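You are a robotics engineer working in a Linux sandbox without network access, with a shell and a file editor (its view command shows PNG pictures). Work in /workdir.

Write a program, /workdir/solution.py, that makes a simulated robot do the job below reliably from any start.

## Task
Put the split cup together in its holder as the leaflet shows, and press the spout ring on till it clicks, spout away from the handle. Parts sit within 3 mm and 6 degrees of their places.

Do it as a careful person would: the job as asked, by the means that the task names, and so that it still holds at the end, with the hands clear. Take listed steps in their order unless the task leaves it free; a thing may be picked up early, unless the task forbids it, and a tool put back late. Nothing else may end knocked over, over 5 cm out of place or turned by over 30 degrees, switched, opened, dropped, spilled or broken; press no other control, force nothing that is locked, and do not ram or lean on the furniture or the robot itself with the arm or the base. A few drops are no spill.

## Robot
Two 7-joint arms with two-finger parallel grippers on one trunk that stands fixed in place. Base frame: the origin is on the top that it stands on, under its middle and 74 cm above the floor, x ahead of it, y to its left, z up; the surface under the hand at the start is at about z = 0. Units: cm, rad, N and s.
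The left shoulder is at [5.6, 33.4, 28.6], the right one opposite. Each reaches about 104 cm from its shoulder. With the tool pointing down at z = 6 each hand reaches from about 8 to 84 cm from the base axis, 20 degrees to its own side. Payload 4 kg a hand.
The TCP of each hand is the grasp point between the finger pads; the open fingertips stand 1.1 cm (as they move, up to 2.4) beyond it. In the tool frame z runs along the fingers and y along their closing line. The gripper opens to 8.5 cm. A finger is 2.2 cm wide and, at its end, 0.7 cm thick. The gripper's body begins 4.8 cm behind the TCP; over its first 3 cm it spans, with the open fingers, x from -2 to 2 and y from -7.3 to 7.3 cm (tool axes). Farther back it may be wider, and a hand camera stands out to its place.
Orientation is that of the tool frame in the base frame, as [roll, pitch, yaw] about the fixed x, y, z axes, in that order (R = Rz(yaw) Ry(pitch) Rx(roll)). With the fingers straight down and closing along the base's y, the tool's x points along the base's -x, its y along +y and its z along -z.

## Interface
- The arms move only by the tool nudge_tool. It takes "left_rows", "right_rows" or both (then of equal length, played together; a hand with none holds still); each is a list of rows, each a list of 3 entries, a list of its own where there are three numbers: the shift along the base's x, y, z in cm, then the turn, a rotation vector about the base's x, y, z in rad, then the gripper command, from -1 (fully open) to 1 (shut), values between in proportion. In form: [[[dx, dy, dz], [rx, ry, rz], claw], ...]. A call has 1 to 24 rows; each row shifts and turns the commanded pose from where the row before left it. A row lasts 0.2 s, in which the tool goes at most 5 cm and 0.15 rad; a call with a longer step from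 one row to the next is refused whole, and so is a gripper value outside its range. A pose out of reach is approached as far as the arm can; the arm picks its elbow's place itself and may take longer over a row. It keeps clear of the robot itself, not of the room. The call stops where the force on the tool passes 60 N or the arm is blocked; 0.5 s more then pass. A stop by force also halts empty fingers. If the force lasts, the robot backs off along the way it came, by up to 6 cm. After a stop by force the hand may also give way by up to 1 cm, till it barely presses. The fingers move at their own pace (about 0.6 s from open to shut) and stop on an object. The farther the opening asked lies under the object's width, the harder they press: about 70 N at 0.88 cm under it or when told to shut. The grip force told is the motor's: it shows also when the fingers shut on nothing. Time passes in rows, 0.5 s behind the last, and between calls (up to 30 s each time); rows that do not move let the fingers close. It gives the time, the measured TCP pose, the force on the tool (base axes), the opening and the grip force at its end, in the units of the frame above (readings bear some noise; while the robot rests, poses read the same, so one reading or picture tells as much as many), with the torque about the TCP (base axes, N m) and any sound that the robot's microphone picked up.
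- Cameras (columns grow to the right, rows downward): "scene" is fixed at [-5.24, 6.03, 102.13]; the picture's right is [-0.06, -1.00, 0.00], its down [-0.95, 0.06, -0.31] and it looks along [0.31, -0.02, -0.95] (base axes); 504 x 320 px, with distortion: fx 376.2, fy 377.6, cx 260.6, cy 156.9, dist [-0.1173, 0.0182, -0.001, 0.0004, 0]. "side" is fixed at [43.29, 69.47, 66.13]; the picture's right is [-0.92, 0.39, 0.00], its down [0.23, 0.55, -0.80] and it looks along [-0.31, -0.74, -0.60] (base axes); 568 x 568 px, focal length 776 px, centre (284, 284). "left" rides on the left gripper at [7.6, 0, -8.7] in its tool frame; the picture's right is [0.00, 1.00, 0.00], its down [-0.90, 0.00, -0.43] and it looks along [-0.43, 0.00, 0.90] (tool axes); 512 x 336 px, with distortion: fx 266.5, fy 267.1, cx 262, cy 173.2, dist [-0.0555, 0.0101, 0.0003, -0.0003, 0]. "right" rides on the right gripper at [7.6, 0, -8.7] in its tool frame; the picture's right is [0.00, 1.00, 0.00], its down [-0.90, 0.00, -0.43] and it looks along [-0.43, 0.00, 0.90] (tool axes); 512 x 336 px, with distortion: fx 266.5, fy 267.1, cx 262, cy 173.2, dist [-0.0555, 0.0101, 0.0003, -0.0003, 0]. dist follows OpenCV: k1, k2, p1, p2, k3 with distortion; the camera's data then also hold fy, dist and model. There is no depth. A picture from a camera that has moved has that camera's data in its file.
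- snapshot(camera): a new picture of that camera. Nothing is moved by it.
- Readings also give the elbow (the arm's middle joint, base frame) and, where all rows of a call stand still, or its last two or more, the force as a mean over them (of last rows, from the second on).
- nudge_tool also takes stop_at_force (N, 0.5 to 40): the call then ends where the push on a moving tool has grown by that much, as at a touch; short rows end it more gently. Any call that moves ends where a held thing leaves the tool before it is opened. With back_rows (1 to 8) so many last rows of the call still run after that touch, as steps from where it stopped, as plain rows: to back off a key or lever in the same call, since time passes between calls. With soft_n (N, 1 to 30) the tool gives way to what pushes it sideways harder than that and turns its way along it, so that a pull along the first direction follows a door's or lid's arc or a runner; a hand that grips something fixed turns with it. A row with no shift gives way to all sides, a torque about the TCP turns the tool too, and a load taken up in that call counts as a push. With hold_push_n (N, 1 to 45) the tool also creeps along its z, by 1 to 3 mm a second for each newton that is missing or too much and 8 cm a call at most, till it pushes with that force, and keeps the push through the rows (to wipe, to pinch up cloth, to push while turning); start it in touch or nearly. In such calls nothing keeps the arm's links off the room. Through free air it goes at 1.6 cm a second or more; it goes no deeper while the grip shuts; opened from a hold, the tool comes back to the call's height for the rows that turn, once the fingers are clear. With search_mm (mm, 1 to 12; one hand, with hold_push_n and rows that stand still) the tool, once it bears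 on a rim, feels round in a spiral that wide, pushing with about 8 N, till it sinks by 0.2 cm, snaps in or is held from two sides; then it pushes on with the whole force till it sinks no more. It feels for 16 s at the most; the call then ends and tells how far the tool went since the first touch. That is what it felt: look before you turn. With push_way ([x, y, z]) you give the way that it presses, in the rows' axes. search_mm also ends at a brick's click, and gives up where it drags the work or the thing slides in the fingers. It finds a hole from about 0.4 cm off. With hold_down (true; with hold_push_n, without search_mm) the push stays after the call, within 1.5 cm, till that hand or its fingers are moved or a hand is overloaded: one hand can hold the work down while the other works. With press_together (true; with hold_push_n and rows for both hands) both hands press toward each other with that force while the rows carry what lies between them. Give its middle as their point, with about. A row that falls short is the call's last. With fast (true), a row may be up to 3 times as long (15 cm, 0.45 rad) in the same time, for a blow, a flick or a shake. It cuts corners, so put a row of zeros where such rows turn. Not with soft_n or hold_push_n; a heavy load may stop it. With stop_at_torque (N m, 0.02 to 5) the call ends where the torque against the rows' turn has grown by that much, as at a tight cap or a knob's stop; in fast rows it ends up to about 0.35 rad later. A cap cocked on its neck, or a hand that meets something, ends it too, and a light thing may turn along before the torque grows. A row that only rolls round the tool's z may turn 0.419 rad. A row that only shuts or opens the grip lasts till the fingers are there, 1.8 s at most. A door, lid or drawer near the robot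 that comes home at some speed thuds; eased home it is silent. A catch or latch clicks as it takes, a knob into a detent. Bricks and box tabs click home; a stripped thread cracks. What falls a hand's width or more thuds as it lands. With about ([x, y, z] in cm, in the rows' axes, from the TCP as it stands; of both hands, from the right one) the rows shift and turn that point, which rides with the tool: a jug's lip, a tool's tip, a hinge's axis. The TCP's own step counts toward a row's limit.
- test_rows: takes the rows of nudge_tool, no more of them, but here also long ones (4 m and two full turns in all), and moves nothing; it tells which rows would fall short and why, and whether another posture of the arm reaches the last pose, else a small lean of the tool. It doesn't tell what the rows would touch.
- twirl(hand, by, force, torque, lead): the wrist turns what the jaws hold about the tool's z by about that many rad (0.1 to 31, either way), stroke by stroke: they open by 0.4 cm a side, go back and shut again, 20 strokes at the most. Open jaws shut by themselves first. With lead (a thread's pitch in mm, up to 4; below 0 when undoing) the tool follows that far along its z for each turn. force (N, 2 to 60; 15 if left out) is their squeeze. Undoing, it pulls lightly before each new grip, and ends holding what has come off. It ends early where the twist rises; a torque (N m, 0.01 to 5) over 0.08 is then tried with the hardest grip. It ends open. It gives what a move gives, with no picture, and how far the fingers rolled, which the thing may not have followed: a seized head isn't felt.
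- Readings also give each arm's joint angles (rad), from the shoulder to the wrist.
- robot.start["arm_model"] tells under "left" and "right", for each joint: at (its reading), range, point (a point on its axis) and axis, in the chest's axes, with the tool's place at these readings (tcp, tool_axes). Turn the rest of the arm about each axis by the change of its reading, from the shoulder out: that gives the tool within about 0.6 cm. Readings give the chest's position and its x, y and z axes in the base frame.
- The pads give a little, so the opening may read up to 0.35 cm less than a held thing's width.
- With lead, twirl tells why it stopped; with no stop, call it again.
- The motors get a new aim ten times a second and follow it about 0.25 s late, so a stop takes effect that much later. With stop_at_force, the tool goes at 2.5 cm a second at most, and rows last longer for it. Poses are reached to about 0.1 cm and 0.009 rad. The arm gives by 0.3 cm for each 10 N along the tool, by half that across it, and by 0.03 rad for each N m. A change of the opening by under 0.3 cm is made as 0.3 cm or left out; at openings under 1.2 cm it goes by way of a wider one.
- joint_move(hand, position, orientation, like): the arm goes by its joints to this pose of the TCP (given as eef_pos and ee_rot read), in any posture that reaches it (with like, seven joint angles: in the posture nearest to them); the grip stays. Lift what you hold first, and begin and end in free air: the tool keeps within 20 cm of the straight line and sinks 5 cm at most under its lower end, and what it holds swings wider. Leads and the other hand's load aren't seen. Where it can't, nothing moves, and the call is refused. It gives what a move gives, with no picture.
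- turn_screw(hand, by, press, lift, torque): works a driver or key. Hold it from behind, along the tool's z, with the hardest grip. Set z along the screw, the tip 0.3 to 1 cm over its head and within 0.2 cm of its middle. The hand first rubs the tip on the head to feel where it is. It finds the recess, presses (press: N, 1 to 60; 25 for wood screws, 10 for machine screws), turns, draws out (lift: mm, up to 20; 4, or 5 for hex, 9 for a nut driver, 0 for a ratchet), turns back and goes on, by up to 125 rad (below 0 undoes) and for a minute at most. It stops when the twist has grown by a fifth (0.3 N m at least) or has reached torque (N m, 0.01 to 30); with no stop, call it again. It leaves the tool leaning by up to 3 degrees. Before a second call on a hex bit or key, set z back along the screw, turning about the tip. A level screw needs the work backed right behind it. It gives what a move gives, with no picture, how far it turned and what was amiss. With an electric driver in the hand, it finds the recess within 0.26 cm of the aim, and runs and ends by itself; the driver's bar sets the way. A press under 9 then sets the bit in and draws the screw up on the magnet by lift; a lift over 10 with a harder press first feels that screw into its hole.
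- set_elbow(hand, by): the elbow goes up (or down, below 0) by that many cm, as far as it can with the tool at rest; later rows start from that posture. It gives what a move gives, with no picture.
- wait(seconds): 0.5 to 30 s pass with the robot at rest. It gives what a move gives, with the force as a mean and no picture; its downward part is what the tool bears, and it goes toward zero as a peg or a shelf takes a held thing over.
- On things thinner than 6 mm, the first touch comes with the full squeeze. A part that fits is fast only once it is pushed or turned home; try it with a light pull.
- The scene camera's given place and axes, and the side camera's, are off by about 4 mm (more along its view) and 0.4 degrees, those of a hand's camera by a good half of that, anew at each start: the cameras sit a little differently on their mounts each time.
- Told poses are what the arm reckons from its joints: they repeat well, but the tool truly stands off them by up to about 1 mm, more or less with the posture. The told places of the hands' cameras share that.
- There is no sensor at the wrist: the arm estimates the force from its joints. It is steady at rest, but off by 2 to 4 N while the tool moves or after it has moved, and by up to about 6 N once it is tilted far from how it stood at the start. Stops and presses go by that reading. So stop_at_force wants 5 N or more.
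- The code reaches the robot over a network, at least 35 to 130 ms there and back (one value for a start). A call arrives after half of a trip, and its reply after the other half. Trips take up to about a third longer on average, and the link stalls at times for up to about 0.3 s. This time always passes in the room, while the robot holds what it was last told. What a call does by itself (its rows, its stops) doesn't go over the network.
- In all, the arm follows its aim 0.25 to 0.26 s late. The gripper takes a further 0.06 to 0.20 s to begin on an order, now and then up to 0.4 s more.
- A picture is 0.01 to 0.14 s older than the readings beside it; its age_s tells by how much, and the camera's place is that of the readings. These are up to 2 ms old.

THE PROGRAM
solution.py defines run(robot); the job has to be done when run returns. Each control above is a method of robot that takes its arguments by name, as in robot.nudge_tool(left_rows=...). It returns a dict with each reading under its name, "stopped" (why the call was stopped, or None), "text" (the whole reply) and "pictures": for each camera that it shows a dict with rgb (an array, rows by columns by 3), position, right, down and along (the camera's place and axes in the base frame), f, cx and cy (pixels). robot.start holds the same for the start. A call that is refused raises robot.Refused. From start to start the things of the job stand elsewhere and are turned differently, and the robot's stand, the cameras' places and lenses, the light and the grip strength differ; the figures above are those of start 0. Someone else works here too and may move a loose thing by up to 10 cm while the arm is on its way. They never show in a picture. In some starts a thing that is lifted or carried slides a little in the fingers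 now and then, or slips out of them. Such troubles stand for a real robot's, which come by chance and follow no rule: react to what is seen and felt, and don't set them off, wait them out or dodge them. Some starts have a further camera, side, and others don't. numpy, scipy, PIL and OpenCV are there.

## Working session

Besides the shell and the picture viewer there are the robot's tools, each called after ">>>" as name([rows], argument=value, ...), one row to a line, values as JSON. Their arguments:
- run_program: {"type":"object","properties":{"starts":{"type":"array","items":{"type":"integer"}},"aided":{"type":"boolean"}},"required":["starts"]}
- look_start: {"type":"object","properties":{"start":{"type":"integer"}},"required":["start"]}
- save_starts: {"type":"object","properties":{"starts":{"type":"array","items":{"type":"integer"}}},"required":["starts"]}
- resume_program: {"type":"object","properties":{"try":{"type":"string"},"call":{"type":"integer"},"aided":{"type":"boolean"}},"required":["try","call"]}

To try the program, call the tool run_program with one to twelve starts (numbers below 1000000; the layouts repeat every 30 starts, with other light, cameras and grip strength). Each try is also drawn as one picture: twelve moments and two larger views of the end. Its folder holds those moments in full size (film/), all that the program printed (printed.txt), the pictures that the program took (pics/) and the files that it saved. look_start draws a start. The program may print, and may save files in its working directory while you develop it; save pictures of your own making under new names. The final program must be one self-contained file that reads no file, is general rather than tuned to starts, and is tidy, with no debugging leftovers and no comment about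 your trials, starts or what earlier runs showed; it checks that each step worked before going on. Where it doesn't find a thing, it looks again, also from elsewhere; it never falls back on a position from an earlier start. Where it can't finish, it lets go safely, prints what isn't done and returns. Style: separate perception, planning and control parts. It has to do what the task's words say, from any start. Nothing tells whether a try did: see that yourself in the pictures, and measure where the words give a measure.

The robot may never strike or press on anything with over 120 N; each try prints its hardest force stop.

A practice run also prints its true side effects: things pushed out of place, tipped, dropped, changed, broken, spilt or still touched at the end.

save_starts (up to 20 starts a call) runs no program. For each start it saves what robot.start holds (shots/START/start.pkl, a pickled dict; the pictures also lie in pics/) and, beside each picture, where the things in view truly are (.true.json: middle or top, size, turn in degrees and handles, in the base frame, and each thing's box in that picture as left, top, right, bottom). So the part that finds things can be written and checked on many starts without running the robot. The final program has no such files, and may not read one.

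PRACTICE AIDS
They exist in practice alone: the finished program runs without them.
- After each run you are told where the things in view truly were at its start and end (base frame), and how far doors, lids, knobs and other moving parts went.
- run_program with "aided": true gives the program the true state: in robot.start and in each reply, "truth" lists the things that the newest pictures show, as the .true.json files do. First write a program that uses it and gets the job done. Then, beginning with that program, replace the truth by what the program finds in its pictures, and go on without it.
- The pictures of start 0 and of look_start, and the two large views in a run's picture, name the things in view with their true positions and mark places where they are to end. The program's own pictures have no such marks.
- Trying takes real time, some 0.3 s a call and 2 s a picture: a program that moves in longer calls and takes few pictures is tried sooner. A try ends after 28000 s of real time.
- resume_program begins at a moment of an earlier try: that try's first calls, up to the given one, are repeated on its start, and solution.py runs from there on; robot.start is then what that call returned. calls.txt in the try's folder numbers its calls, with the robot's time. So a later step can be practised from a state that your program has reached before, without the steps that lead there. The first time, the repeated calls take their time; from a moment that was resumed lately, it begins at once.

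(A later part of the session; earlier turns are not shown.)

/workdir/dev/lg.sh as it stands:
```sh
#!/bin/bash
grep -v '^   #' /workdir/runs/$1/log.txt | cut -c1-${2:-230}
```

```bash
cd /workdir; cat src/g_control.py src/h_job.py
```

```text
# =====================================================================================
# Control
# =====================================================================================


class Trouble(Exception):
    """A step did not go as planned; the job looks again and tries anew."""


class Link:
    """The robot and its latest readings."""

    def __init__(self, robot):
        self.robot, self.readings = robot, dict(robot.start)
        self.snapped = False

    def call(self, name, **arguments):
        try:
            reply = getattr(self.robot, name)(**arguments)
        except self.robot.Refused as refusal:
            raise Trouble(f"{name} was refused: {refusal}")
        self.readings.update(reply)
        self.snapped |= any(line.startswith("heard") and ("snap" in line or "click" in line)
                            for line in reply.get("text", "").splitlines())
        return reply

    def picture(self, camera):
        return self.call("snapshot", camera=camera)["pictures"][camera]


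class Hand:
    """One arm with its gripper and camera.

    aim is the commanded pose of the tool, part what the hand holds and held that part's pose in
    the tool. mount corrects the camera's told place; cup is the cup's pose as this hand sees it.
    """

    def __init__(self, link, side):
        self.link, self.side = link, side
        self.claw = 1 - 2 * min(self.opening / FULL_OPENING, 1.0)
        self.aim, self.mount, self.cup = self.tool, np.eye(4), None
        self.part = self.held = None

    def _read(self, name):
        return np.array(self.link.readings[f"{self.side}_{name}"], float)

    @property
    def tool(self):
        return pose(self._read("eef_pos"), Rotation.from_euler("xyz", self._read("ee_rot")).as_rotvec())

    @property
    def opening(self):
        return float(self._read("width"))

    @property
    def force(self):
        return self._read("force")

    @property
    def twist(self):
        joint = self._read("joint angles")[6] * (1 if self.side == "right" else -1)
        return joint + wrap(twist_of(self.side, self.tool) - joint)

    @property
    def load(self):
        """The hand and what it holds, in the tool frame."""
        return empty_hand(self.opening) + ([Body(self.part.kind.shape, self.held)] if self.part else [])

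    def _rows(self, path):
        return [[(b[:3, 3] - a[:3, 3]).tolist(), turn_between(a, b).tolist(), self.claw]
                for a, b in zip([self.aim] + path, path)]

    def can_follow(self, *paths):
        """Whether the arm reaches along these paths, one after the other."""
        most = 24 // len(paths)
        keys = [tool for path in paths for tool in path[::-1][::-(-len(path) // most)][::-1]]
        try:
            reply = self.link.call("test_rows", **{self.side + "_rows": self._rows(keys)})
        except Trouble:
            return False
        return "fall short" not in reply["text"]

    def follow(self, path, **options):
        """Go through the poses; gives the reason if the arm stopped early."""
        for first in range(0, len(path), 24):
            piece = path[first:first + 24]
            reply = self.link.call("nudge_tool", **{self.side + "_rows": self._rows(piece)}, **options)
            stopped = reply["stopped"] or ("out of reach" if "out of reach" in reply["text"] else None)
            self.aim = self.tool if stopped else piece[-1]
            if self.part is not None and self.opening < 0.15:
                name, self.part = self.part.kind.name, None
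                raise Trouble(f"the {name} slipped out of the fingers")
            if stopped:
                return stopped
        return None

    def move(self, goal, step=3.0, **options):
        """A straight move. Fingers that only touch a thing may be told that it left them; they go on."""
        stopped = self.follow(between(self.aim, goal, step=step), **options)
        if stopped and "left the tool" in stopped and self.part is None:
            stopped = self.follow(between(self.aim, goal, step=step), **options)
        return stopped

    def reach(self, goal, step=3.0, **options):
        """A straight move that has to arrive."""
        stopped = self.move(goal, step, **options)
        if stopped:
            raise Trouble(f"the {self.side} hand was stopped: {stopped}")

    def settle(self, goal, point=(0, 0, 0), within=0.03, tries=4):
        """Small steps until a point that rides with the tool stands over its place at the goal."""
        for _ in range(tries):
            error = apply(goal, point) - apply(self.tool, point)
            if np.linalg.norm(error[:2]) < within and abs(error[2]) < 0.12:
                break
            self.follow([shifted(self.aim, 0.8 * error)])

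    def withdraw(self, length, obstacles):
        self.reach(way_out(self.aim, self.load, obstacles, length), 0.8)

    def route_to(self, goal, obstacles):
        for path in routes(self.side, self.aim, self.twist, goal, self.load, obstacles, 3.0 if self.part else 4.0):
            if self.can_follow(path):
                return path
        return None

    def travel(self, goal, obstacles):
        path = self.route_to(goal, obstacles)
        if path is None:
            raise Trouble(f"the {self.side} hand has no way to {goal[:3, 3].round(1)}")
        stopped = self.follow(path)
        distance, angle = gap_between(self.tool, goal)
        if distance > 0.6 or angle > 0.05:
            raise Trouble(f"the {self.side} hand did not arrive: {stopped}")

    def set_opening(self, width):
        claw = float(np.clip(1 - 2 * width / FULL_OPENING, -1, 1))
        if abs(claw - self.claw) > 0.01:
            self.claw = claw
            self.follow([self.aim])

    def look(self):
        return View(self.link.picture(self.side), self.tool, self.opening).correct(self.mount)


# =====================================================================================
# The job
# =====================================================================================

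# Where to try a part that does not go into its guide, beside the place that the pictures give.
ENTRY_OFFSETS = [(0, 0), (0, 0), (0.15, 0), (-0.15, 0), (0, 0.15), (0, -0.15), (0.15, 0.15), (-0.15, -0.15),
                 (0.15, -0.15), (-0.15, 0.15), (0.3, 0), (-0.3, 0), (0, 0.3), (0, -0.3)]
ATTEMPTS = 8


class Job:
    """done counts the leaflet's steps that are finished; plan is the one being carried out."""

    def __init__(self, robot):
        self.link = Link(robot)
        self.hands = {side: Hand(self.link, side) for side in SHOULDERS}
        self.scene = Scene()
        self.done, self.plan, self.tried = 0, None, []

    @property
    def kind(self):
        return STEPS[self.done][0]

    @property
    def goal(self):
        return self.scene.cup @ STEPS[self.done][1]

    # --- Looking. ----------------------------------------------------------------------

    def park(self, hand):
        if gap_between(hand.aim, PARKED[hand.side])[0] > 1:
            hand.travel(PARKED[hand.side], self.scene.bodies())

    def take(self, side):
        """The hand of this side, with the other one out of its way."""
        for hand in self.hands.values():
            if hand.side != side:
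                self.park(hand)
        return self.hands[side]

    def look_from(self, stations):
        """(hand, view) pairs from those of the stations that can be reached."""
        looks = []
        for side, tool in stations:
            with suppress(Trouble):
                hand = self.take(side)
                hand.set_opening(FULL_OPENING)
                hand.travel(tool, self.scene.bodies())
                looks.append((hand, hand.look()))
        log("LOOKS", len(looks), "of", len(stations))  # DEV
        return looks

    def get_bearings(self):
        """Find the leaflet and the cup, calibrate both hand cameras on the cup, then find the parts."""
        scene = self.scene
        for hand in self.hands.values():
            hand.move(at_height(hand.aim, max(hand.aim[2, 3], PARKED[hand.side][2, 3])))
        for hand in self.hands.values():
            self.park(hand)
        overview, looks = [View(self.link.picture("scene"))], []
        for stations in STATIONS:
            looks += self.look_from(stations)
            views = [view for _, view in looks]
            scene.leaflet = find_leaflet(overview + views)
            scene.cup = find_cup(views, scene.bodies(HOLDER, CUP))
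            if scene.leaflet is not None and scene.cup is not None:
                break
        if scene.cup is None:
            raise Trouble("the cup was not found")
        for side in SHOULDERS:
            looks += self.calibrate(side)
        scene.find_parts([view.correct(hand.mount) for hand, view in looks])
        log("SCENE", [(p.kind.name, None if p.where is None else vec(p.where)[[0, 1, 5]]) for p in scene.parts])  # DEV

    def calibrate(self, side):
        hand, looks = self.hands[side], []
        for twists in ((-1.5, 0, 1.5), (2.2, 0.7, -0.7, -2.2)):
            looks += self.look_from([(side, over_cup(side, self.scene.cup, twist)) for twist in twists])
            found = calibrate([view for _, view in looks], self.scene.cup, self.scene.bodies(HOLDER, CUP))
            if found:
                hand.cup, hand.mount = found
                self.scene.cup = hand.cup
                log("CAL", side, vec(hand.cup), vec(hand.mount))  # DEV
                return looks
        raise Trouble(f"the {side} camera could not be calibrated on the cup")

    def locate(self, part, point, views=()):
        """Look for a lost part round a point from close by; False if it is not there."""
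        near = [view for _, view in self.look_from(round_point(point, self.scene.bodies()))]
        at_cup = part.kind is self.kind and np.linalg.norm((point - self.goal[:3, 3])[:2]) < 8
        return self.scene.find_lost(part, near + list(views), point, self.goal if at_cup else None)

    def survey(self):
        """Look over the table anew, and from elsewhere if a part of the kind that is next is not found."""
        scene, views = self.scene, []
        for stations in STATIONS:
            views += [view for _, view in self.look_from(stations)]
            scene.find_parts(views)
            overview = [View(self.link.picture("scene"))]
            for part in scene.loose():
                if part.where is None:
                    points = traces(overview + views, part.kind.colour, scene.bodies())[:2]
                    log("TRACES", part.kind.name, np.round(points, 1).tolist())  # DEV
                    any(self.locate(part, point, views) for point in points + [self.goal[:3, 3]])
            log("SCENE", [(p.kind.name, None if p.where is None else vec(p.where)[[0, 1, 5]]) for p in self.scene.parts])  # DEV
            if all(part.where is not None for part in scene.loose(self.kind)):
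                return

    # --- Taking a part. ----------------------------------------------------------------

    def reachable(self, candidates):
        """The best of the plans that has room and that its arm can follow, or None."""
        for plan in islice(clear_plans(candidates, self.scene.bodies(), self.tried), 30):
            hand = self.take(plan.side)
            if hand.can_follow(*plan_paths(plan, hand.aim, hand.twist)):
                log("PLAN", plan.side, round(plan.cost, 2), plan.part.kind.name, vec(plan.part.where), "grip", plan.grip.width, plan.grip.opening, round(plan.grip.feel, 1), "tilt", round(tilt_of(plan.part.where @ plan.grip.tool), 2), round(tilt_of(plan.goal @ plan.grip.tool), 2), "to", apply(plan.goal, plan.part.kind.shape.middle).round(1))  # DEV
                return plan
        return None

    def choose(self):
        """A plan for the next part and the action that carries it out. Fallen dividers go before racked ones."""
        scene, goal = self.scene, self.goal
        known = [part for part in scene.loose(self.kind) if part.where is not None]
        ways = [(self.put_in, lambda part: direct_plans(part, goal)),
                (self.put_aside, lambda part: staging_plans(part, resting_places(scene, part, goal))),
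                (self.drag, lambda part: drag_plans(part, scene.bodies(part)) if part.play is not IN_RACK else [])]
        for racked, (action, plans_for) in product((False, True), ways):
            plan = self.reachable([plan for part in known if (part.play is IN_RACK) == racked
                                   for plan in plans_for(part)])
            if plan:
                return plan, action
        raise Trouble(f"no hand can take the {self.kind.name}" if known else f"no {self.kind.name} is in sight")

    def close_in(self, plan):
        """Bring the open hand to the part, looking twice; False if the plan no longer fits."""
        hand, part, grip = self.hands[plan.side], plan.part, plan.grip
        hand.set_opening(grip.opening)
        hand.travel(backed(part.where @ grip.tool, FAR_LOOK), self.scene.bodies())
        for next_distance, search in ((NEAR_LOOK, True), (0.0, False)):
            expected = part.where
            if not self.scene.follow_part(part, hand.look(), search):
                raise Trouble(f"the {part.kind.name} is not where it was")
            distance, angle = gap_between(part.where, expected)
            if distance > 1.0 or angle > 0.15 or np.isinf(pick_cost(part, grip, self.scene.bodies(part), 0.05)):
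                hand.reach(backed(expected @ grip.tool, FAR_LOOK))
                return False
            hand.reach(backed(part.where @ grip.tool, next_distance), 1.0, stop_at_force=12)
        hand.settle(part.where @ grip.tool, within=0.08, tries=2)
        return True

    def pick(self, plan):
        hand, part, grip = self.hands[plan.side], plan.part, plan.grip
        if grip.feel and hand.move(backed(hand.aim, -grip.feel), 0.08, stop_at_force=6):
            hand.move(backed(hand.aim, fingertip(grip.width) - fingertip(grip.opening)), 0.1)
        hand.set_opening(0)
        log("GRIP", vec(inverse(part.where @ grip.tool) @ hand.tool), hand.opening, hand.force)  # DEV
        if abs(hand.opening - grip.width) > 0.3:
            hand.set_opening(grip.opening)
            raise Trouble(f"the fingers did not close on the {part.kind.name} as they should")
        hand.part, hand.held = part, centred(inverse(hand.tool) @ part.where, grip)
        part.lose()
        hand.withdraw(10, self.scene.bodies())

    # --- Putting a part down or in. ----------------------------------------------------

    def let_go(self, hand):
        part, hand.part = hand.part, None
        part.where = hand.tool @ hand.held
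        hand.set_opening(hand.opening + LET_GO)
        hand.reach(backed(hand.aim, 6), 1.5)

    def set_down(self, hand, goal):
        """Lower the held part to the table until it touches, and let it go there."""
        tool = goal @ inverse(hand.held)
        hand.travel(shifted(tool, 4 * UP), self.scene.bodies())
        if not hand.move(shifted(tool, 1.0 * UP), 0.3, stop_at_force=8):
            hand.move(shifted(tool, -1.5 * UP), 0.1, stop_at_force=6)
        self.let_go(hand)

    def find_again(self, plan):
        if not self.locate(plan.part, apply(plan.goal, plan.part.kind.shape.middle)):
            raise Trouble(f"the {plan.part.kind.name} is not seen where it was left")

    def put_aside(self, plan):
        """Lay the part on a free place, to take it anew from there."""
        self.pick(plan)
        self.set_down(self.hands[plan.side], plan.goal)
        self.find_again(plan)

    def drag(self, plan):
        """Pull the part over the table with shut fingertips."""
        hand, part = self.hands[plan.side], plan.part
        shift = (plan.goal[:3, 3] - part.where[:3, 3]) * (1, 1, 0)
        if not hand.move(shifted(hand.aim, -2 * UP), 0.1, stop_at_force=6):
            raise Trouble(f"the fingertips did not meet the {part.kind.name}")
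        hand.move(shifted(hand.aim, shift), 0.5, hold_push_n=7, push_way=[0, 0, -1])
        hand.aim, part.where = hand.tool, plan.goal
        hand.withdraw(8, self.scene.bodies(part))
        self.find_again(plan)

    def take_aim(self, hand):
        """Look at the held part over the cup; gives the cup's pose as seen from here."""
        kind = hand.part.kind
        cup, held, in_place, seen = self.scene.sight_held(hand.look(), hand.cup, kind, hand.held, hand.opening)
        if not in_place:
            raise Trouble("the cup is not seen in its place")
        if not seen:
            raise Trouble(f"the {kind.name} is not seen in the fingers")
        hand.held = held
        return cup

    def insert(self, hand, goal):
        """Lower the held part into its guide toward the goal, a pose in the cup; gives the height left."""
        kind = hand.part.kind
        bottom = kind.shape.underside(goal)

        def tool_at(z, offset=(0, 0)):
            return cup @ shifted(goal, (*offset, z - bottom)) @ inverse(hand.held)

        def height():
            return kind.shape.underside(inverse(cup) @ hand.tool @ hand.held)

        cup = hand.cup
        hand.travel(tool_at(HOVER), self.scene.bodies())
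        cup = self.take_aim(hand)
        hand.reach(tool_at(CUP_RIM + 1.0), 1.5)
        cup = self.take_aim(hand)
        for offset in ENTRY_OFFSETS:
            hand.move(tool_at(kind.entry + 0.3, offset), 0.5, stop_at_force=8)
            cup = self.take_aim(hand)
            hand.settle(tool_at(kind.entry + 0.25, offset), apply(hand.held, kind.shape.middle))
            log("OFF", vec(inverse(cup) @ hand.tool @ hand.held))  # DEV
            hand.move(shifted(hand.aim, (kind.guided - 0.35 - kind.entry - 0.25) * UP), 0.12, stop_at_force=8)
            log("ENTRY", kind.name, offset, round(height(), 2), "in" if height() < kind.guided else "BLOCK")  # DEV
            if height() < kind.guided:
                break
        else:
            raise Trouble(f"the {kind.name} does not enter")
        if height() > bottom + 1:
            if not hand.move(tool_at(bottom + 0.7, np.divide(offset, 2)), 0.5, stop_at_force=12):
                hand.move(tool_at(bottom - 0.5, np.divide(offset, 2)), 0.1, stop_at_force=7)
        log("DOWN", vec(inverse(cup) @ hand.tool @ hand.held))  # DEV
        return height() - bottom

    def put_in(self, plan):
        """Put the part in its place and see that it is there. No guide sets the ring's turn, so that is measured."""
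        hand, part = self.hands[plan.side], plan.part
        goal = inverse(self.scene.cup) @ plan.goal
        self.pick(plan)
        short = self.insert(hand, goal)
        self.let_go(hand)
        if part.kind is not RING and short < 0.5 and self.scene.sight_placed(part, hand.look(), hand.cup @ goal):
            part.where = plan.goal
        else:
            self.find_again(plan)

    def press_ring(self, ring):
        """Press the ring down with both fingertips of one hand until it clicks."""
        for side, tool in press_poses(self.scene, ring):
            hand = self.take(side)
            tool = hand.cup @ tool
            hand.set_opening(PRESS_OPENING)
            if hand.route_to(shifted(tool, 4 * UP), self.scene.bodies()):
                break
        else:
            raise Trouble("no hand can reach over the ring")
        hand.travel(shifted(tool, 4 * UP), self.scene.bodies())
        hand.reach(shifted(tool, 0.8 * UP), 1.0, stop_at_force=12)
        hand.settle(shifted(tool, 0.8 * UP), within=0.06, tries=2)
        self.link.snapped = False
        hand.move(shifted(hand.aim, -1.6 * UP), 0.1, stop_at_force=6)
        for _ in range(10):
            if self.link.snapped or hand.move(shifted(hand.aim, -0.35 * UP), 0.15):
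                break
        hand.reach(shifted(tool, 6 * UP), 1.0)
        if not self.link.snapped:
            raise Trouble("the ring did not click")
        ring.where = at_height(self.goal, RING_HOME)
        if not self.scene.sight_placed(ring, hand.look(), ring.where):
            print("The ring clicked, but is not clearly seen on the cup.")

    # --- The whole. --------------------------------------------------------------------

    def do_step(self):
        """Bring a part of the next kind to its goal, by way of the table if one grip will not do."""
        for _ in range(ATTEMPTS):
            for part in self.scene.loose(self.kind):
                if part.where is not None and part.kind.apart(part.where, self.goal) < 0.6:
                    if part.kind is RING:
                        self.press_ring(part)
                    else:
                        part.where = self.goal
                    part.placed = True
                    return
            self.plan, action = self.choose()
            self.tried.append((self.plan.side, self.plan.part.where @ self.plan.grip.tool))
            if self.close_in(self.plan):
                action(self.plan)
        raise Trouble(f"the {self.kind.name} does not come to its place")

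    def empty(self, hand):
        """Lay what a hand holds on a free place of the table."""
        grip = Grip(inverse(hand.held), hand.opening, hand.opening)
        plans = put_downs(hand.side, hand.part, grip, resting_places(self.scene, hand.part, self.goal))
        for plan in sorted(plans, key=lambda plan: plan.cost)[:10]:
            if hand.route_to(shifted(plan.goal @ grip.tool, 4 * UP), self.scene.bodies()):
                return self.set_down(hand, plan.goal)
        hand.move(at_height(hand.aim, 0), 0.3, stop_at_force=7)
        self.let_go(hand)

    def back_out(self):
        """After a trouble, get both hands free and empty."""
        for hand in self.hands.values():
            with suppress(Trouble):
                if hand.aim[2, 3] < 25:
                    hand.withdraw(10, self.scene.bodies())
            with suppress(Trouble):
                if hand.part is not None:
                    self.empty(hand)
        if self.plan is not None:
            self.plan.part.lose()
        self.plan = None

    def persist(self, action, look_again=None):
        """Try an action until it works."""
        for attempt in range(ATTEMPTS):
            try:
                if attempt and look_again:
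                    look_again()
                return action()
            except Trouble as trouble:
                print(f"Trouble: {trouble}.")
                log("TROUBLE", trouble)  # DEV
                self.back_out()
        raise Trouble(f"{ATTEMPTS} attempts failed")

    def assemble(self):
        self.persist(self.get_bearings)
        while self.done < len(STEPS):
            self.persist(self.do_step, self.survey)
            self.done, self.plan, self.tried = self.done + 1, None, []

    def finish(self):
        """Leave the hands open and clear, and say how far the job got."""
        self.back_out()
        for hand in self.hands.values():
            with suppress(Trouble):
                self.park(hand)
        left = [kind.name for kind, _ in STEPS[self.done:]]
        print("Not in place: " + ", ".join(left) + "." if left else "The cup is assembled.")


def run(robot):
    job = Job(robot)
    try:
        job.assemble()
    except Exception as error:
        print(f"Stopped: {error}.")
        log("STOPPED", __import__("traceback").format_exc())  # DEV
    job.finish()
```

```bash
cd /workdir; dev/lg.sh 016_start58 200 | tail -90; cat dev/hooks.py
```

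```text
FALLEN handle [0, 0, 0, 0, 0, 0, 0, 0]
FOUND handle 0.0 [  40.45  -21.2     4.8     9.7  -179.74   -0.  ] flat
LOOKS 1 of 3
ATGOAL 0.0 [-0.  0.  0.  0. -0. -0.]
FALLEN handle [0, -2, 0, -10, -12, 0, -21, -34]
FOUND handle 0.0 [ 14.47  -2.26   0.77  69.32 -66.56  75.01] askew
SCENE [('yellow divider', array([20.  , -0.04,  0.12])), ('pink divider', array([18.5 , -0.04,  0.12])), ('pink divider', array([21.5 , -0.03,  0.12])), ('blue divider', array([17.  , -0.04,  0.12])),
LOOKS 1 of 5
SPOUT 1.59 at -1.0 here 1.55
TRACES handle [[47.0, -24.8, 2.0]]
LOOKS 0 of 3
FALLEN handle [0, 0, 0, 0, 0, 0, 0, 0]
FOUND handle 0.0 [  40.01  -19.73    4.8     9.7  -179.74   -0.  ] flat
LOOKS 1 of 3
ATGOAL 0.0 [-0.  0.  0.  0. -0. -0.]
FALLEN handle [-8, 0, 0, 0, 0, 0, 0, 0]
FOUND handle 0.0 [ 15.24  -5.     0.96 -74.84  62.06  66.22] flat
SCENE [('yellow divider', array([20.  , -0.04,  0.12])), ('pink divider', array([18.5 , -0.04,  0.12])), ('pink divider', array([21.5 , -0.03,  0.12])), ('blue divider', array([17.  , -0.04,  0.12])),
TROUBLE no handle is in sight
LOOKS 1 of 4
SPOUT 0.89 at -1.0 here 0.85
TRACES handle [[47.4, -26.2, 2.0]]
LOOKS 0 of 3
FALLEN handle [0, 0, 0, 0, 0, 0, 0, 0]
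FOUND handle 0.0 [  40.45  -21.2     4.8     9.7  -179.74   -0.  ] flat
LOOKS 1 of 3
ATGOAL 0.0 [-0.  0.  0.  0. -0. -0.]
FALLEN handle [0, -1, -24, -5, 0, -48, -23, 0]
FOUND handle 0.0 [ 14.37  -2.32   0.78  70.57 -65.55  77.74] askew
SCENE [('yellow divider', array([20.  , -0.04,  0.12])), ('pink divider', array([18.5 , -0.04,  0.12])), ('pink divider', array([21.5 , -0.03,  0.12])), ('blue divider', array([17.  , -0.04,  0.12])),
LOOKS 1 of 5
SPOUT 1.58 at -1.0 here 1.53
TRACES handle []
LOOKS 1 of 3
ATGOAL 0.0 [-0.  0.  0.  0. -0. -0.]
FALLEN handle [-14, 0, -2, 0, 0, -1, -22, 0]
FOUND handle 0.0 [  22.09   -5.13    0.81 -122.15   -4.95 -125.29] askew
SCENE [('yellow divider', array([20.  , -0.04,  0.12])), ('pink divider', array([18.5 , -0.04,  0.12])), ('pink divider', array([21.5 , -0.03,  0.12])), ('blue divider', array([17.  , -0.04,  0.12])),
TROUBLE no handle is in sight
LOOKS 1 of 4
SPOUT 0.89 at -1.0 here 0.84
TRACES handle [[47.4, -26.3, 2.0]]
LOOKS 0 of 3
FALLEN handle [0, 0, 0, 0, 0, 0, 0, 0]
FOUND handle 0.0 [  40.44  -21.21    4.8     9.7  -179.74   -0.  ] flat
LOOKS 1 of 3
ATGOAL 0.0 [-0.  0.  0.  0. -0. -0.]
FALLEN handle [0, -10, 0, -14, 0, -41, 0, 0]
FOUND handle 0.0 [ 14.42  -2.34   0.96  69.74 -72.42  78.5 ] flat
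SCENE [('yellow divider', array([20.  , -0.04,  0.12])), ('pink divider', array([18.5 , -0.04,  0.12])), ('pink divider', array([21.5 , -0.03,  0.12])), ('blue divider', array([17.  , -0.04,  0.12])),
LOOKS 1 of 5
SPOUT 1.55 at -1.0 here 1.48
TRACES handle []
LOOKS 1 of 3
ATGOAL 0.0 [-0.  0.  0.  0. -0. -0.]
FALLEN handle [0, 0, 0, 0, 0, 0, -2, -25]
FOUND handle 0.0 [  22.01   -5.14    0.96 -121.47    2.71 -120.81] flat
SCENE [('yellow divider', array([20.  , -0.04,  0.12])), ('pink divider', array([18.5 , -0.04,  0.12])), ('pink divider', array([21.5 , -0.03,  0.12])), ('blue divider', array([17.  , -0.04,  0.12])),
TROUBLE no handle is in sight
LOOKS 1 of 4
SPOUT 0.91 at -1.0 here 0.89
TRACES handle [[47.4, -26.2, 2.0]]
LOOKS 0 of 3
FALLEN handle [0, 0, 0, 0, 0, 0, 0, 0]
FOUND handle 0.0 [  40.45  -21.2     4.8     9.7  -179.74   -0.  ] flat
LOOKS 1 of 3
ATGOAL 0.0 [-0.  0.  0.  0. -0. -0.]
FALLEN handle [0, -1, -24, -5, 0, -48, -23, 0]
FOUND handle 0.0 [ 14.37  -2.32   0.78  70.57 -65.55  77.74] askew
SCENE [('yellow divider', array([20.  , -0.04,  0.12])), ('pink divider', array([18.5 , -0.04,  0.12])), ('pink divider', array([21.5 , -0.03,  0.12])), ('blue divider', array([17.  , -0.04,  0.12])),
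LOOKS 1 of 5
SPOUT 1.58 at -1.0 here 1.56
TRACES handle []
LOOKS 1 of 3
ATGOAL 0.0 [-0.  0.  0.  0. -0. -0.]
FALLEN handle [-11, 0, -3, 0, 0, 0, 0, -7]
FOUND handle 0.0 [  22.08   -5.07    1.   -127.12   -3.25 -123.59] askew
SCENE [('yellow divider', array([20.  , -0.04,  0.12])), ('pink divider', array([18.5 , -0.04,  0.12])), ('pink divider', array([21.5 , -0.03,  0.12])), ('blue divider', array([17.  , -0.04,  0.12])),
TROUBLE no handle is in sight
STOPPED Traceback (most recent call last):
  File "solution.py", line 1949, in run
    job.assemble()
    ~~~~~~~~~~~~^^
  File "solution.py", line 1933, in assemble
    self.persist(self.do_step, self.survey)
    ~~~~~~~~~~~~^^^^^^^^^^^^^^^^^^^^^^^^^^^
  File "solution.py", line 1928, in persist
    raise Trouble(f"{ATTEMPTS} attempts failed")
<run_path>.Trouble: 8 attempts failed



# ---- development hooks ----
import pickle as _pk, time as _tm
np.set_printoptions(precision=3, suppress=True, linewidth=200)
_F = []
def log(*a):
    if not _F: _F.append(open("log.txt", "w"))
    _F[0].write(" ".join(str(x) for x in a) + "\n"); _F[0].flush()
_call = Link.call
_N = [0]; _P = [0]
def _logged(self, name, **kw):
    r = _call(self, name, **kw)
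    _N[0] += 1
    if name == "nudge_tool":
        side = "left" if "left_rows" in kw else "right"
        rows = kw[side + "_rows"]
        opts = {k: v for k, v in kw.items() if not k.endswith("_rows")}
        extra = [l for l in r["text"].splitlines() if not l.startswith(("left_", "right_", "chest", "time_s", "truth", "stops so far")) and "joints allow" not in l]
        log(f"   #{_N[0]} t{r['time_s']} {side} n{len(rows)} d{np.sum([x[0] for x in rows],0).round(2)} g{rows[-1][2]:.2f} {opts or ''} -> {r[side+'_eef_pos']} {r[side+'_ee_rot']} F{r[side+'_force']} T{r[side+'_torque']} w{r[side+'_width']} j7 {r[side+'_joint angles'][6]}", extra or "")
    elif name == "test_rows":
        if "fall short" in r["text"]: log(f"   #{_N[0]} test", r["text"][:200])
    else:
        _P[0] += name == "snapshot"
        log(f"   #{_N[0]} {name} {kw} pic {_P[0]}")
    return r
Link.call = _logged
def vec(T): return np.concatenate([T[:3, 3], np.degrees(Rotation.from_matrix(T[:3, :3]).as_rotvec())]).round(2)
```

```bash
cd /workdir; dev/lg.sh 016_start59 200 | tail -50; echo ------; dev/lg.sh 016_start60 200 | tail -60
```

```text
OFF [  -0.18    0.16    8.79   -0.1     0.06 -179.75]
ENTRY yellow divider (-0.15, 0.15) 7.14 in
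DOWN [  -0.14    0.11    0.85   -0.28    0.41 -179.78]
PLACED yellow divider 0.88
PLAN left 0.0 pink divider [34.12 20.58  0.47  0.05 -0.18 21.59] grip 2.4 4.2 0.0 tilt 0.0 0.0 to [36.5 -5.   5.6]
FOLLOW pink divider [0.96] [34.09 20.65  0.45 -0.06  0.48 21.88] was [34.12 20.58  0.47  0.05 -0.18 21.59]
FOLLOW pink divider [0.81] [34.03 20.59  0.43 -0.28  0.78 21.43] was [34.09 20.65  0.45 -0.06  0.48 21.88]
WILLDROP 14
GRIP [-0.06  0.02  0.03 -0.08  0.12  0.06] 2.4 [-0.1 -1.7  0.4]
TROUBLE DROPPED
LOOKS 4 of 4
SPOUT 1.92 at 0.0 here 1.92
TRACES pink divider [[23.5, 27.4, 2.0]]
LOOKS 3 of 3
FALLEN pink divider [389, -171, -228, -231, 225, -193, -16, 228]
FOUND pink divider 0.77 [ 23.78  23.83   0.05 -74.07  66.08  74.06] flat
SCENE [('yellow divider', array([34.99, -5.  ,  0.01])), ('pink divider', array([28.2 , 18.35, 21.95])), ('pink divider', array([23.78, 23.83, 74.06])), ('blue divider', array([22.23, 16.02, 21.88])),
TROUBLE the right hand did not arrive: out of reach
LOOKS 0 of 4
STOPPED Traceback (most recent call last):
  File "solution.py", line 1949, in run
    job.assemble()
    ~~~~~~~~~~~~^^
  File "solution.py", line 1933, in assemble
    self.persist(self.do_step, self.survey)
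    ~~~~~~~~~~~~^^^^^^^^^^^^^^^^^^^^^^^^^^^
  File "solution.py", line 1922, in persist
    look_again()
    ~~~~~~~~~~^^
  File "solution.py", line 1691, in survey
    scene.find_parts(views)
    ~~~~~~~~~~~~~~~~^^^^^^^
  File "solution.py", line 930, in find_parts
    for part, (merit, frame) in zip(parts, find_racked(views, self.rack, kind) if parts else []):
                                           ~~~~~~~~~~~^^^^^^^^^^^^^^^^^^^^^^^^
  File "solution.py", line 762, in find_racked
    fits = [fit_pose([model], views, rack @ pose((x, 0, RACK_FLOOR)), spread, (4, 2)) for x in RACK_SLOTS]
            ~~~~~~~~^^^^^^^^^^^^^^^^^^^^^^^^^^^^^^^^^^^^^^^^^^^^^^^^^^^^^^^^^^^^^^^^^
  File "solution.py", line 693, in fit_pose
    fit = Fit(items, place, spread, reaches)
  File "solution.py", line 556, in __init__
    self._descend(place, spread, scale)
    ~~~~~~~~~~~~~^^^^^^^^^^^^^^^^^^^^^^
  File "solution.py", line 567, in _descend
    errors = self._errors(place(self.x))
  File "solution.py", line 564, in _errors
    return np.concatenate([match.errors(*poses) for match, poses in zip(self.matches, places)])
           ~~~~~~~~~~~~~~^^^^^^^^^^^^^^^^^^^^^^^^^^^^^^^^^^^^^^^^^^^^^^^^^^^^^^^^^^^^^^^^^^^^^^
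ValueError: need at least one array to concatenate

------
LOOKS 4 of 4
LOOKS 3 of 3
CAL left [19.95 -0.05  0.02  0.   -0.   -0.02] [ 0.14  0.25  0.24 -0.03  0.24  0.09]
LOOKS 3 of 3
CAL right [20.01 -0.02  0.02  0.   -0.   -0.02] [-0.15  0.12 -0.31  0.12 -0.18 -0.06]
SPOUT 6.32 at 0.0 here 6.32
SCENE [('yellow divider', array([30.28, 17.25, -0.94])), ('pink divider', array([33.51, 17.14, -1.16])), ('pink divider', array([27.06, 17.24, -1.16])), ('blue divider', array([20.64, 17.32, -1.27])),
PLAN left 0.0 yellow divider [30.28 17.25  0.61  0.58 -0.23 -0.94] grip 2.4 4.2 0.0 tilt 0.01 0.0 to [20.  -0.   5.8]
FOLLOW yellow divider [0.86] [30.29 17.19  0.6  -0.07 -0.28 -1.21] was [30.28 17.25  0.61  0.58 -0.23 -0.94]
FOLLOW yellow divider [0.75] [30.17 17.07  0.58 -0.66  0.13 -2.13] was [30.29 17.19  0.6  -0.07 -0.28 -1.21]
WILLDROP 15
GRIP [-0.03  0.02  0.03 -0.12 -0.05 -0.12] 2.39 [-0.7  0.3 -0.2]
TROUBLE DROPPED
LOOKS 4 of 4
SPOUT 3.08 at 0.0 here 3.08
TRACES yellow divider [[33.0, -10.0, 2.0]]
LOOKS 3 of 3
FALLEN yellow divider [448, -195, 295, -233, -314, 73, -232, -330]
FOUND yellow divider 0.77 [  37.16  -10.23    0.15 -124.57    5.74  124.56] flat
SCENE [('yellow divider', array([ 37.16, -10.23, 124.56])), ('pink divider', array([33.5 , 17.1 , -0.38])), ('pink divider', array([27.03, 17.42, -1.23])), ('blue divider', array([20.5 , 17.41, -0.75]
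TROUBLE no hand can take the yellow divider
LOOKS 4 of 4
SPOUT 3.16 at 0.0 here 3.16
SCENE [('yellow divider', array([ 37.19, -10.21, 124.66])), ('pink divider', array([33.52, 17.09, -0.52])), ('pink divider', array([27.05, 17.38, -1.17])), ('blue divider', array([20.52, 17.41, -0.74]
TROUBLE no hand can take the yellow divider
LOOKS 4 of 4
SPOUT 2.99 at 0.0 here 2.99
SCENE [('yellow divider', array([ 37.21, -10.22, 124.64])), ('pink divider', array([33.49, 17.09, -0.65])), ('pink divider', array([27.08, 17.37, -0.91])), ('blue divider', array([20.51, 17.41, -0.78]
TROUBLE no hand can take the yellow divider
LOOKS 4 of 4
SPOUT 3.08 at 0.0 here 3.08
SCENE [('yellow divider', array([ 37.19, -10.24, 124.64])), ('pink divider', array([33.53, 17.05, -0.09])), ('pink divider', array([27.06, 17.39, -1.03])), ('blue divider', array([20.47, 17.39, -1.1 ]
TROUBLE no hand can take the yellow divider
LOOKS 4 of 4
SPOUT 2.98 at 0.0 here 2.98
SCENE [('yellow divider', array([ 37.21, -10.24, 124.69])), ('pink divider', array([33.53, 17.01, -0.48])), ('pink divider', array([27.07, 17.35, -0.79])), ('blue divider', array([20.51, 17.38, -0.6 ]
TROUBLE no hand can take the yellow divider
LOOKS 4 of 4
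SPOUT 3.08 at 0.0 here 3.08
SCENE [('yellow divider', array([ 37.2 , -10.22, 124.63])), ('pink divider', array([33.55, 17.08, -0.15])), ('pink divider', array([27.11, 17.34, -0.88])), ('blue divider', array([20.53, 17.38, -0.8 ]
TROUBLE no hand can take the yellow divider
LOOKS 4 of 4
SPOUT 3.13 at 0.0 here 3.13
SCENE [('yellow divider', array([ 37.23, -10.24, 124.63])), ('pink divider', array([33.54, 17.06, -0.23])), ('pink divider', array([27.08, 17.35, -0.89])), ('blue divider', array([20.5 , 17.39, -0.96]
PLAN right 7.07 yellow divider [  37.23  -10.24    0.06 -124.62    5.63  124.63] grip 2.4 4.2 0.8 tilt 0.0 0.0 to [ 44.  -28.    0.2]
FOLLOW yellow divider [0.62] [  37.21  -10.26    0.1  -124.59    5.67  124.62] was [  37.23  -10.24    0.06 -124.62    5.63  124.63]
FOLLOW yellow divider [0.72] [  37.18  -10.24    0.15 -124.6     5.65  124.63] was [  37.21  -10.26    0.1  -124.59    5.67  124.62]
TROUBLE the right hand was stopped: stopped in row 4 (right hand): the force on the tool changed by as much as was asked; the commanded pose now lies on the row's line, as far along as the tool got
STOPPED Traceback (most recent call last):
  File "solution.py", line 1949, in run
    job.assemble()
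    ~~~~~~~~~~~~^^
  File "solution.py", line 1933, in assemble
    self.persist(self.do_step, self.survey)
    ~~~~~~~~~~~~^^^^^^^^^^^^^^^^^^^^^^^^^^^
  File "solution.py", line 1928, in persist
    raise Trouble(f"{ATTEMPTS} attempts failed")
<run_path>.Trouble: 8 attempts failed
```

```bash
cd /workdir; grep -n -B12 -A25 "forearm" runs/016_start58/log.txt | cut -c1-420 | head -90
```

```text
312-   #289 t490.7 right n1 d[0. 0. 0.] g0.48  -> [31.93, -41.87, 38.11] [3.14, -0.003, 0.011] F[0.3, -2.5, 0.7] T[0.29, 0.23, -0.01] w2.24 j7 -0.592 
313-   #291 t495.6 right n20 d[-13.02  54.59 -18.87] g0.48  -> [18.88, 12.71, 19.22] [-3.07, 0.078, 1.727] F[0.9, 0.0, 0.7] T[0.03, 0.36, -0.03] w2.24 j7 -0.157 
314-   #292 snapshot {'camera': 'right'} pic 63
315-FOLLOW blue divider [0.98] [  17.85   11.89    2.93  -10.99   58.53 -163.03] was [  17.81   11.93    2.91  -10.78   58.32 -162.81]
316-   #293 t499.0 right n7 d[-0.34 -0.62 -6.45] g0.48 {'stop_at_force': 12} -> [18.59, 12.1, 12.77] [-3.068, 0.077, 1.728] F[0.6, 1.5, 1.8] T[-0.38, 0.31, -0.06] w2.24 j7 -0.218 
317-   #294 snapshot {'camera': 'right'} pic 64
318-FOLLOW blue divider [0.97] [  17.89   11.95    2.93  -10.67   58.12 -162.7 ] was [  17.85   11.89    2.93  -10.99   58.53 -163.03]
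319-   #295 t501.3 right n4 d[-0.24 -0.22 -3.47] g0.48 {'stop_at_force': 12} -> [18.34, 11.84, 9.28] [-3.068, 0.078, 1.736] F[-0.4, 1.5, 2.3] T[-0.24, 0.01, -0.07] w2.24 j7 -0.241 
320-   #296 t502.0 right n1 d[ 0.05 -0.08 -0.06] g0.48  -> [18.35, 11.76, 9.3] [-3.068, 0.078, 1.736] F[0.2, 2.0, 1.5] T[-0.33, 0.1, -0.06] w2.24 j7 -0.243 
321-   #297 t504.0 right n1 d[0. 0. 0.] g1.00  -> [18.36, 11.77, 9.31] [-3.07, 0.079, 1.736] F[0.3, 2.0, 1.5] T[-0.32, 0.08, -0.06] w0.29 j7 -0.243 
322-GRIP [ 0.03 -0.05 -0.1  -0.24 -0.04 -0.23] 0.29 [0.3 2.  1.5]
323-   #298 t507.2 right n13 d[0.62 0.89 9.94] g1.00  -> [19.01, 12.67, 19.17] [-3.07, 0.077, 1.736] F[-0.4, -0.4, 1.2] T[0.09, 0.18, -0.04] w0.29 j7 -0.143 
324:   #300 t512.9 right n24 d[ 22.79 -50.24   4.  ] g1.00  -> [41.05, -36.09, 23.32] [2.309, 0.005, -0.7] F[-1.0, -0.1, 1.0] T[0.3, 0.01, -0.02] w0.29 j7 -1.26 ['the right forearm leant on something, up to 39 N', 'hardest press of base, trunk or arm so far: 31 N', 'stopped in row 24 (right hand): the arm was blocked (forearm on something outside); the commanded pose is now the measured one']
325:TROUBLE the right hand did not arrive: stopped in row 24 (right hand): the arm was blocked (forearm on something outside); the commanded pose is now the measured one
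326:   #301 t514.0 right n13 d[ 0.  0. 10.] g1.00  -> [40.94, -36.14, 23.94] [2.305, 0.01, -0.698] F[-0.9, -0.7, 0.3] T[0.1, 0.05, -0.15] w0.29 j7 -1.25 ['the right forearm leant on something, up to 27 N', 'hardest press of base, trunk or arm so far: 31 N', 'stopped in row 3 (right hand): the arm was blocked; the commanded pose is now the measured one']
327:   #304 t519.8 right n17 d[  6.73  14.03 -14.05] g1.00  -> [47.63, -22.1, 9.76] [2.292, -0.003, 0.806] F[-2.7, 1.3, 3.7] T[0.19, 0.18, 0.14] w0.29 j7 -1.283 ['the right forearm leant on something, up to 5 N', 'hardest press of base, trunk or arm so far: 31 N']
328-   #305 t522.5 right n11 d[ 0.  0. -3.] g1.00 {'stop_at_force': 8} -> [47.64, -22.01, 7.75] [2.299, -0.031, 0.819] F[-0.5, 1.6, 0.8] T[-0.19, 0.28, -0.06] w0.29 j7 -1.374 ['hardest press of base, trunk or arm so far: 31 N', "stopped in row 11 (right hand): the force on the tool changed by as much as was asked; the commanded pose now lies on the row's line, as far along as the tool got"]
329-   #306 t523.6 right n1 d[0. 0. 0.] g0.70  -> [47.64, -22.02, 7.85] [2.3, -0.031, 0.819] F[-1.5, 2.3, 1.0] T[-0.24, 0.2, -0.06] w1.28 j7 -1.372 ['hardest press of base, trunk or arm so far: 31 N']
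330-   #307 t525.0 right n4 d[-3.36  2.97  3.99] g0.70  -> [44.28, -19.01, 11.83] [2.3, -0.033, 0.82] F[0.5, 2.0, 0.3] T[-0.11, 0.17, -0.29] w1.28 j7 -1.318 ['hardest press of base, trunk or arm so far: 31 N']
331-   #308 t526.4 right n1 d[0. 0. 0.] g-1.00  -> [44.27, -19.06, 11.79] [2.3, -0.032, 0.812] F[-0.4, 1.0, 0.0] T[-0.08, 0.08, -0.14] w8.51 j7 -1.318 ['hardest press of base, trunk or arm so far: 31 N']
332-   #310 t531.9 right n24 d[-15.54 -11.01  26.26] g-1.00  -> [28.78, -30.08, 38.02] [3.018, 0.005, -1.215] F[-1.1, -0.1, 0.2] T[-0.06, 0.06, -0.12] w8.51 j7 -1.307 ['hardest press of base, trunk or arm so far: 31 N']
333-   #311 t533.1 right n3 d[-2.74 -1.94  0.  ] g-1.00  -> [26.09, -32.09, 38.02] [3.142, 0.012, -1.57] F[-0.9, 0.7, 0.8] T[-0.11, 0.11, -0.16] w8.51 j7 -1.449 ['hardest press of base, trunk or arm so far: 31 N']
334-   #312 snapshot {'camera': 'right'} pic 65
335-   #314 t536.5 right n13 d[12. 24.  0.] g-1.00  -> [38.02, -7.99, 38.03] [3.138, -0.194, -0.014] F[-0.9, -0.1, 1.1] T[-0.09, 0.11, -0.02] w8.51 j7 -0.934 ['hardest press of base, trunk or arm so far: 31 N']
336-   #315 snapshot {'camera': 'right'} pic 66
337-   #317 t539.9 right n9 d[ -6. -34.   0.] g-1.00  -> [32.08, -41.88, 38.02] [-3.14, 0.004, -0.005] F[-0.5, 0.5, 1.2] T[-0.34, 0.08, 0.07] w8.51 j7 0.34 ['hardest press of base, trunk or arm so far: 31 N']
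338-   #319 t543.1 left n13 d[ -6. -14.   0.] g-1.00  -> [26.13, 27.92, 37.88] [-3.137, -0.005, 1.566] F[0.3, 2.7, 0.9] T[-0.38, 0.28, 0.05] w8.51 j7 -1.955 ['hardest press of base, trunk or arm so far: 31 N']
339-   #320 snapshot {'camera': 'left'} pic 67
340-   #322 t546.5 left n13 d[ -2. -20.   0.] g-1.00  -> [24.13, 7.8, 37.86] [-3.135, -0.002, -0.012] F[0.5, 1.7, 1.1] T[-0.26, 0.38, -0.13] w8.51 j7 -0.937 ['hardest press of base, trunk or arm so far: 31 N']
341-   #323 snapshot {'camera': 'left'} pic 68
342-LOOKS 4 of 4
343-SPOUT 3.29 at 0.0 here 3.29
344-   #324 snapshot {'camera': 'scene'} pic 69
345-TRACES blue divider [[47.8, -24.9, 2.0]]
346-   #326 t559.8 left n9 d[ 8. 34.  0.] g-1.00  -> [32.25, 41.83, 37.84] [-3.136, -0.002, -0.009] F[1.7, 0.4, 0.3] T[-0.1, 0.34, -0.01] w8.51 j7 0.133 ['hardest press of base, trunk or arm so far: 31 N']
347-   #328 t563.6 right n12 d[ 19.87  10.24 -16.  ] g-1.00  -> [51.91, -31.81, 22.14] [3.142, 0.005, -1.038] F[0.3, 0.7, 0.1] T[-0.16, 0.29, -0.02] w8.51 j7 -1.159 ['hardest press of base, trunk or arm so far: 31 N']
348-   #329 snapshot {'camera': 'right'} pic 70
349-   #331 t568.5 right n17 d[-0.12 13.88  0.  ] g-1.00  -> [51.77, -17.83, 22.01] [-3.142, 0.005, 1.049] F[-0.7, -1.3, 0.4] T[0.19, 0.15, 0.13] w8.51 j7 0.36 ['hardest press of base, trunk or arm so far: 31 N']
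350-   #332 snapshot {'camera': 'right'} pic 71
351-   #334 t571.7 right n12 d[-10.52  -2.46   0.  ] g-1.00  -> [41.09, -20.22, 22.1] [3.14, 0.007, 2.548] F[-0.2, 0.3, 1.2] T[-0.21, 0.19, -0.02] w8.51 j7 1.559 ['hardest press of base, trunk or arm so far: 31 N']
352-   #335 snapshot {'camera': 'right'} pic 72
```

```bash
cd /workdir; grep -n -B8 -A12 "did not arrive" runs/016_start59/log.txt | cut -c1-600 | head -60; echo; grep -n -A12 "FOUND yellow" runs/016_start60/log.txt | cut -c1-420 | head -40; ls runs/016_start60 runs/016_start58
```

```text
242-   #220 t352.7 right n24 d[-8.18 66.61 -5.76] g-1.00  -> [23.77, 24.63, 32.18] [-3.14, -0.005, 3.007] F[0.5, -1.7, 0.2] T[0.42, 0.3, -0.12] w8.48 j7 1.927 
243-   #221 t354.1 right n4 d[ -0.34   2.78 -10.24] g-1.00  -> [23.44, 27.45, 21.99] [3.142, -0.007, 3.141] F[1.2, -0.5, 0.4] T[0.27, 0.12, -0.01] w8.48 j7 2.094 
244-   #222 snapshot {'camera': 'right'} pic 46
245-LOOKS 3 of 3
246-FALLEN pink divider [389, -171, -228, -231, 225, -193, -16, 228]
247-FOUND pink divider 0.77 [ 23.78  23.83   0.05 -74.07  66.08  74.06] flat
248-SCENE [('yellow divider', array([34.99, -5.  ,  0.01])), ('pink divider', array([28.2 , 18.35, 21.95])), ('pink divider', array([23.78, 23.83, 74.06])), ('blue divider', array([22.23, 16.02, 21.88])), ('blue divider', array([25.13, 17.2 , 22.02])), ('handle', array([ 22.97, -31.53, -89.5 ])), ('spout ring', array([  41.88,  -21.54, -177.96]))]
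249-   #224 t362.4 right n24 d[  6.81 -55.51  16.  ] g-1.00  -> [23.37, 27.43, 35.51] [3.142, -0.007, 3.141] F[1.0, -1.5, -0.5] T[0.32, 0.2, -0.04] w8.48 j7 1.909 ['right hand out of reach, approached as far as the arm can: row 4 (row 4: joint 6 at its end (1 is at the shoulder); short by 2.5 cm and 0.0 rad)']
250:TROUBLE the right hand did not arrive: out of reach
251-   #226 t363.5 right n24 d[  1.63 -36.94   2.49] g-1.00  -> [23.36, 27.39, 35.73] [3.14, -0.007, -3.14] F[-0.7, -0.9, -1.2] T[0.21, -0.03, -0.01] w8.48 j7 1.901 ['right hand out of reach, approached as far as the arm can: row 1 (row 1: joint 3, 6 at its end (1 is at the shoulder); short by 2.2 cm and 0.0 rad)']
252-   #228 t364.3 right n24 d[ 13.47 -32.56   2.27] g-1.00  -> [23.35, 27.35, 36.0] [3.136, -0.006, -3.14] F[-0.7, -1.1, -2.3] T[0.22, 0.0, -0.04] w8.48 j7 1.901 ['right hand out of reach, approached as far as the arm can: row 1 (row 1: joint 3, 6 at its end (1 is at the shoulder); short by 2.0 cm and 0.0 rad)']
253-   #230 t365.2 right n24 d[  7.96 -63.8    2.  ] g-1.00  -> [23.32, 27.23, 36.2] [3.135, -0.005, -3.14] F[-0.1, -0.8, -2.4] T[0.18, 0.07, -0.1] w8.48 j7 1.901 ['right hand out of reach, approached as far as the arm can: row 1 (row 1: joint 3, 6 at its end (1 is at the shoulder); short by 1.8 cm and 0.0 rad)']
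254-   #232 t366.0 right n24 d[  7.99 -63.69   1.8 ] g-1.00  -> [23.34, 27.11, 36.34] [3.135, -0.005, 3.141] F[0.7, -0.1, -2.0] T[0.04, 0.18, -0.07] w8.48 j7 1.904 ['right hand out of reach, approached as far as the arm can: row 1 (row 1: joint 3, 6 at its end (1 is at the shoulder); short by 1.5 cm and 0.0 rad)']
255-LOOKS 0 of 4
256-STOPPED Traceback (most recent call last):
257-  File "solution.py", line 1949, in run
258-    job.assemble()
259-    ~~~~~~~~~~~~^^
260-  File "solution.py", line 1933, in assemble
261-    self.persist(self.do_step, self.survey)
262-    ~~~~~~~~~~~~^^^^^^^^^^^^^^^^^^^^^^^^^^^

81:FOUND yellow divider 0.77 [  37.16  -10.23    0.15 -124.57    5.74  124.56] flat
82-SCENE [('yellow divider', array([ 37.16, -10.23, 124.56])), ('pink divider', array([33.5 , 17.1 , -0.38])), ('pink divider', array([27.03, 17.42, -1.23])), ('blue divider', array([20.5 , 17.41, -0.75])), ('blue divider', array([23.71, 17.42, -0.69])), ('handle', array([ 11.74,  12.9 , 139.04])), ('spout ring', array([  23.09,  -22.73, -127.57]))]
83-TROUBLE no hand can take the yellow divider
84-   #90 t183.8 left n13 d[ 0.  0. 10.] g-1.00  -> [36.94, -3.12, 32.06] [-3.141, 0.003, 1.056] F[0.4, -0.8, -0.6] T[0.2, 0.14, 0.03] w8.53 j7 -2.065 
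85-   #92 t187.5 left n14 d[-4.9  45.07  6.  ] g-1.00  -> [32.0, 42.06, 37.98] [3.138, 0.002, 0.0] F[-0.7, -1.8, -1.1] T[0.41, -0.18, 0.11] w8.53 j7 0.202 
86-   #94 t190.9 right n13 d[-6. 10.  0.] g-1.00  -> [25.8, -32.12, 37.99] [3.141, 0.004, -1.583] F[0.5, 0.9, 0.9] T[-0.25, -0.01, -0.03] w8.53 j7 -1.805 
87-   #95 snapshot {'camera': 'right'} pic 22
88-   #97 t194.4 right n13 d[12. 24.  0.] g-1.00  -> [37.7, -7.97, 38.01] [-3.141, -0.199, -0.009] F[-0.4, -0.5, 0.0] T[0.19, -0.23, 0.12] w8.53 j7 -0.667 
89-   #98 snapshot {'camera': 'right'} pic 23
90-   #100 t197.8 right n9 d[ -6. -34.   0.] g-1.00  -> [31.73, -42.03, 37.94] [3.142, 0.002, 0.004] F[-0.1, 0.0, 0.3] T[-0.09, 0.02, 0.0] w8.53 j7 0.162 
91-   #102 t201.3 left n13 d[ -6. -14.   0.] g-1.00  -> [26.07, 28.0, 38.01] [-3.138, -0.004, 1.573] F[0.8, 1.1, -0.9] T[-0.01, 0.09, -0.1] w8.53 j7 -1.841 
92-   #103 snapshot {'camera': 'left'} pic 24
93-   #105 t204.8 left n13 d[ -2. -20.   0.] g-1.00  -> [24.06, 7.99, 38.0] [-3.136, -0.002, -0.01] F[0.3, 1.4, 1.0] T[-0.17, 0.21, -0.03] w8.53 j7 -0.934 
runs/016_start58:
calls.txt
film
film.png
log.txt
pics
printed.txt
solution.py

runs/016_start60:
calls.txt
film
film.png
log.txt
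pics
printed.txt
solution.py
```

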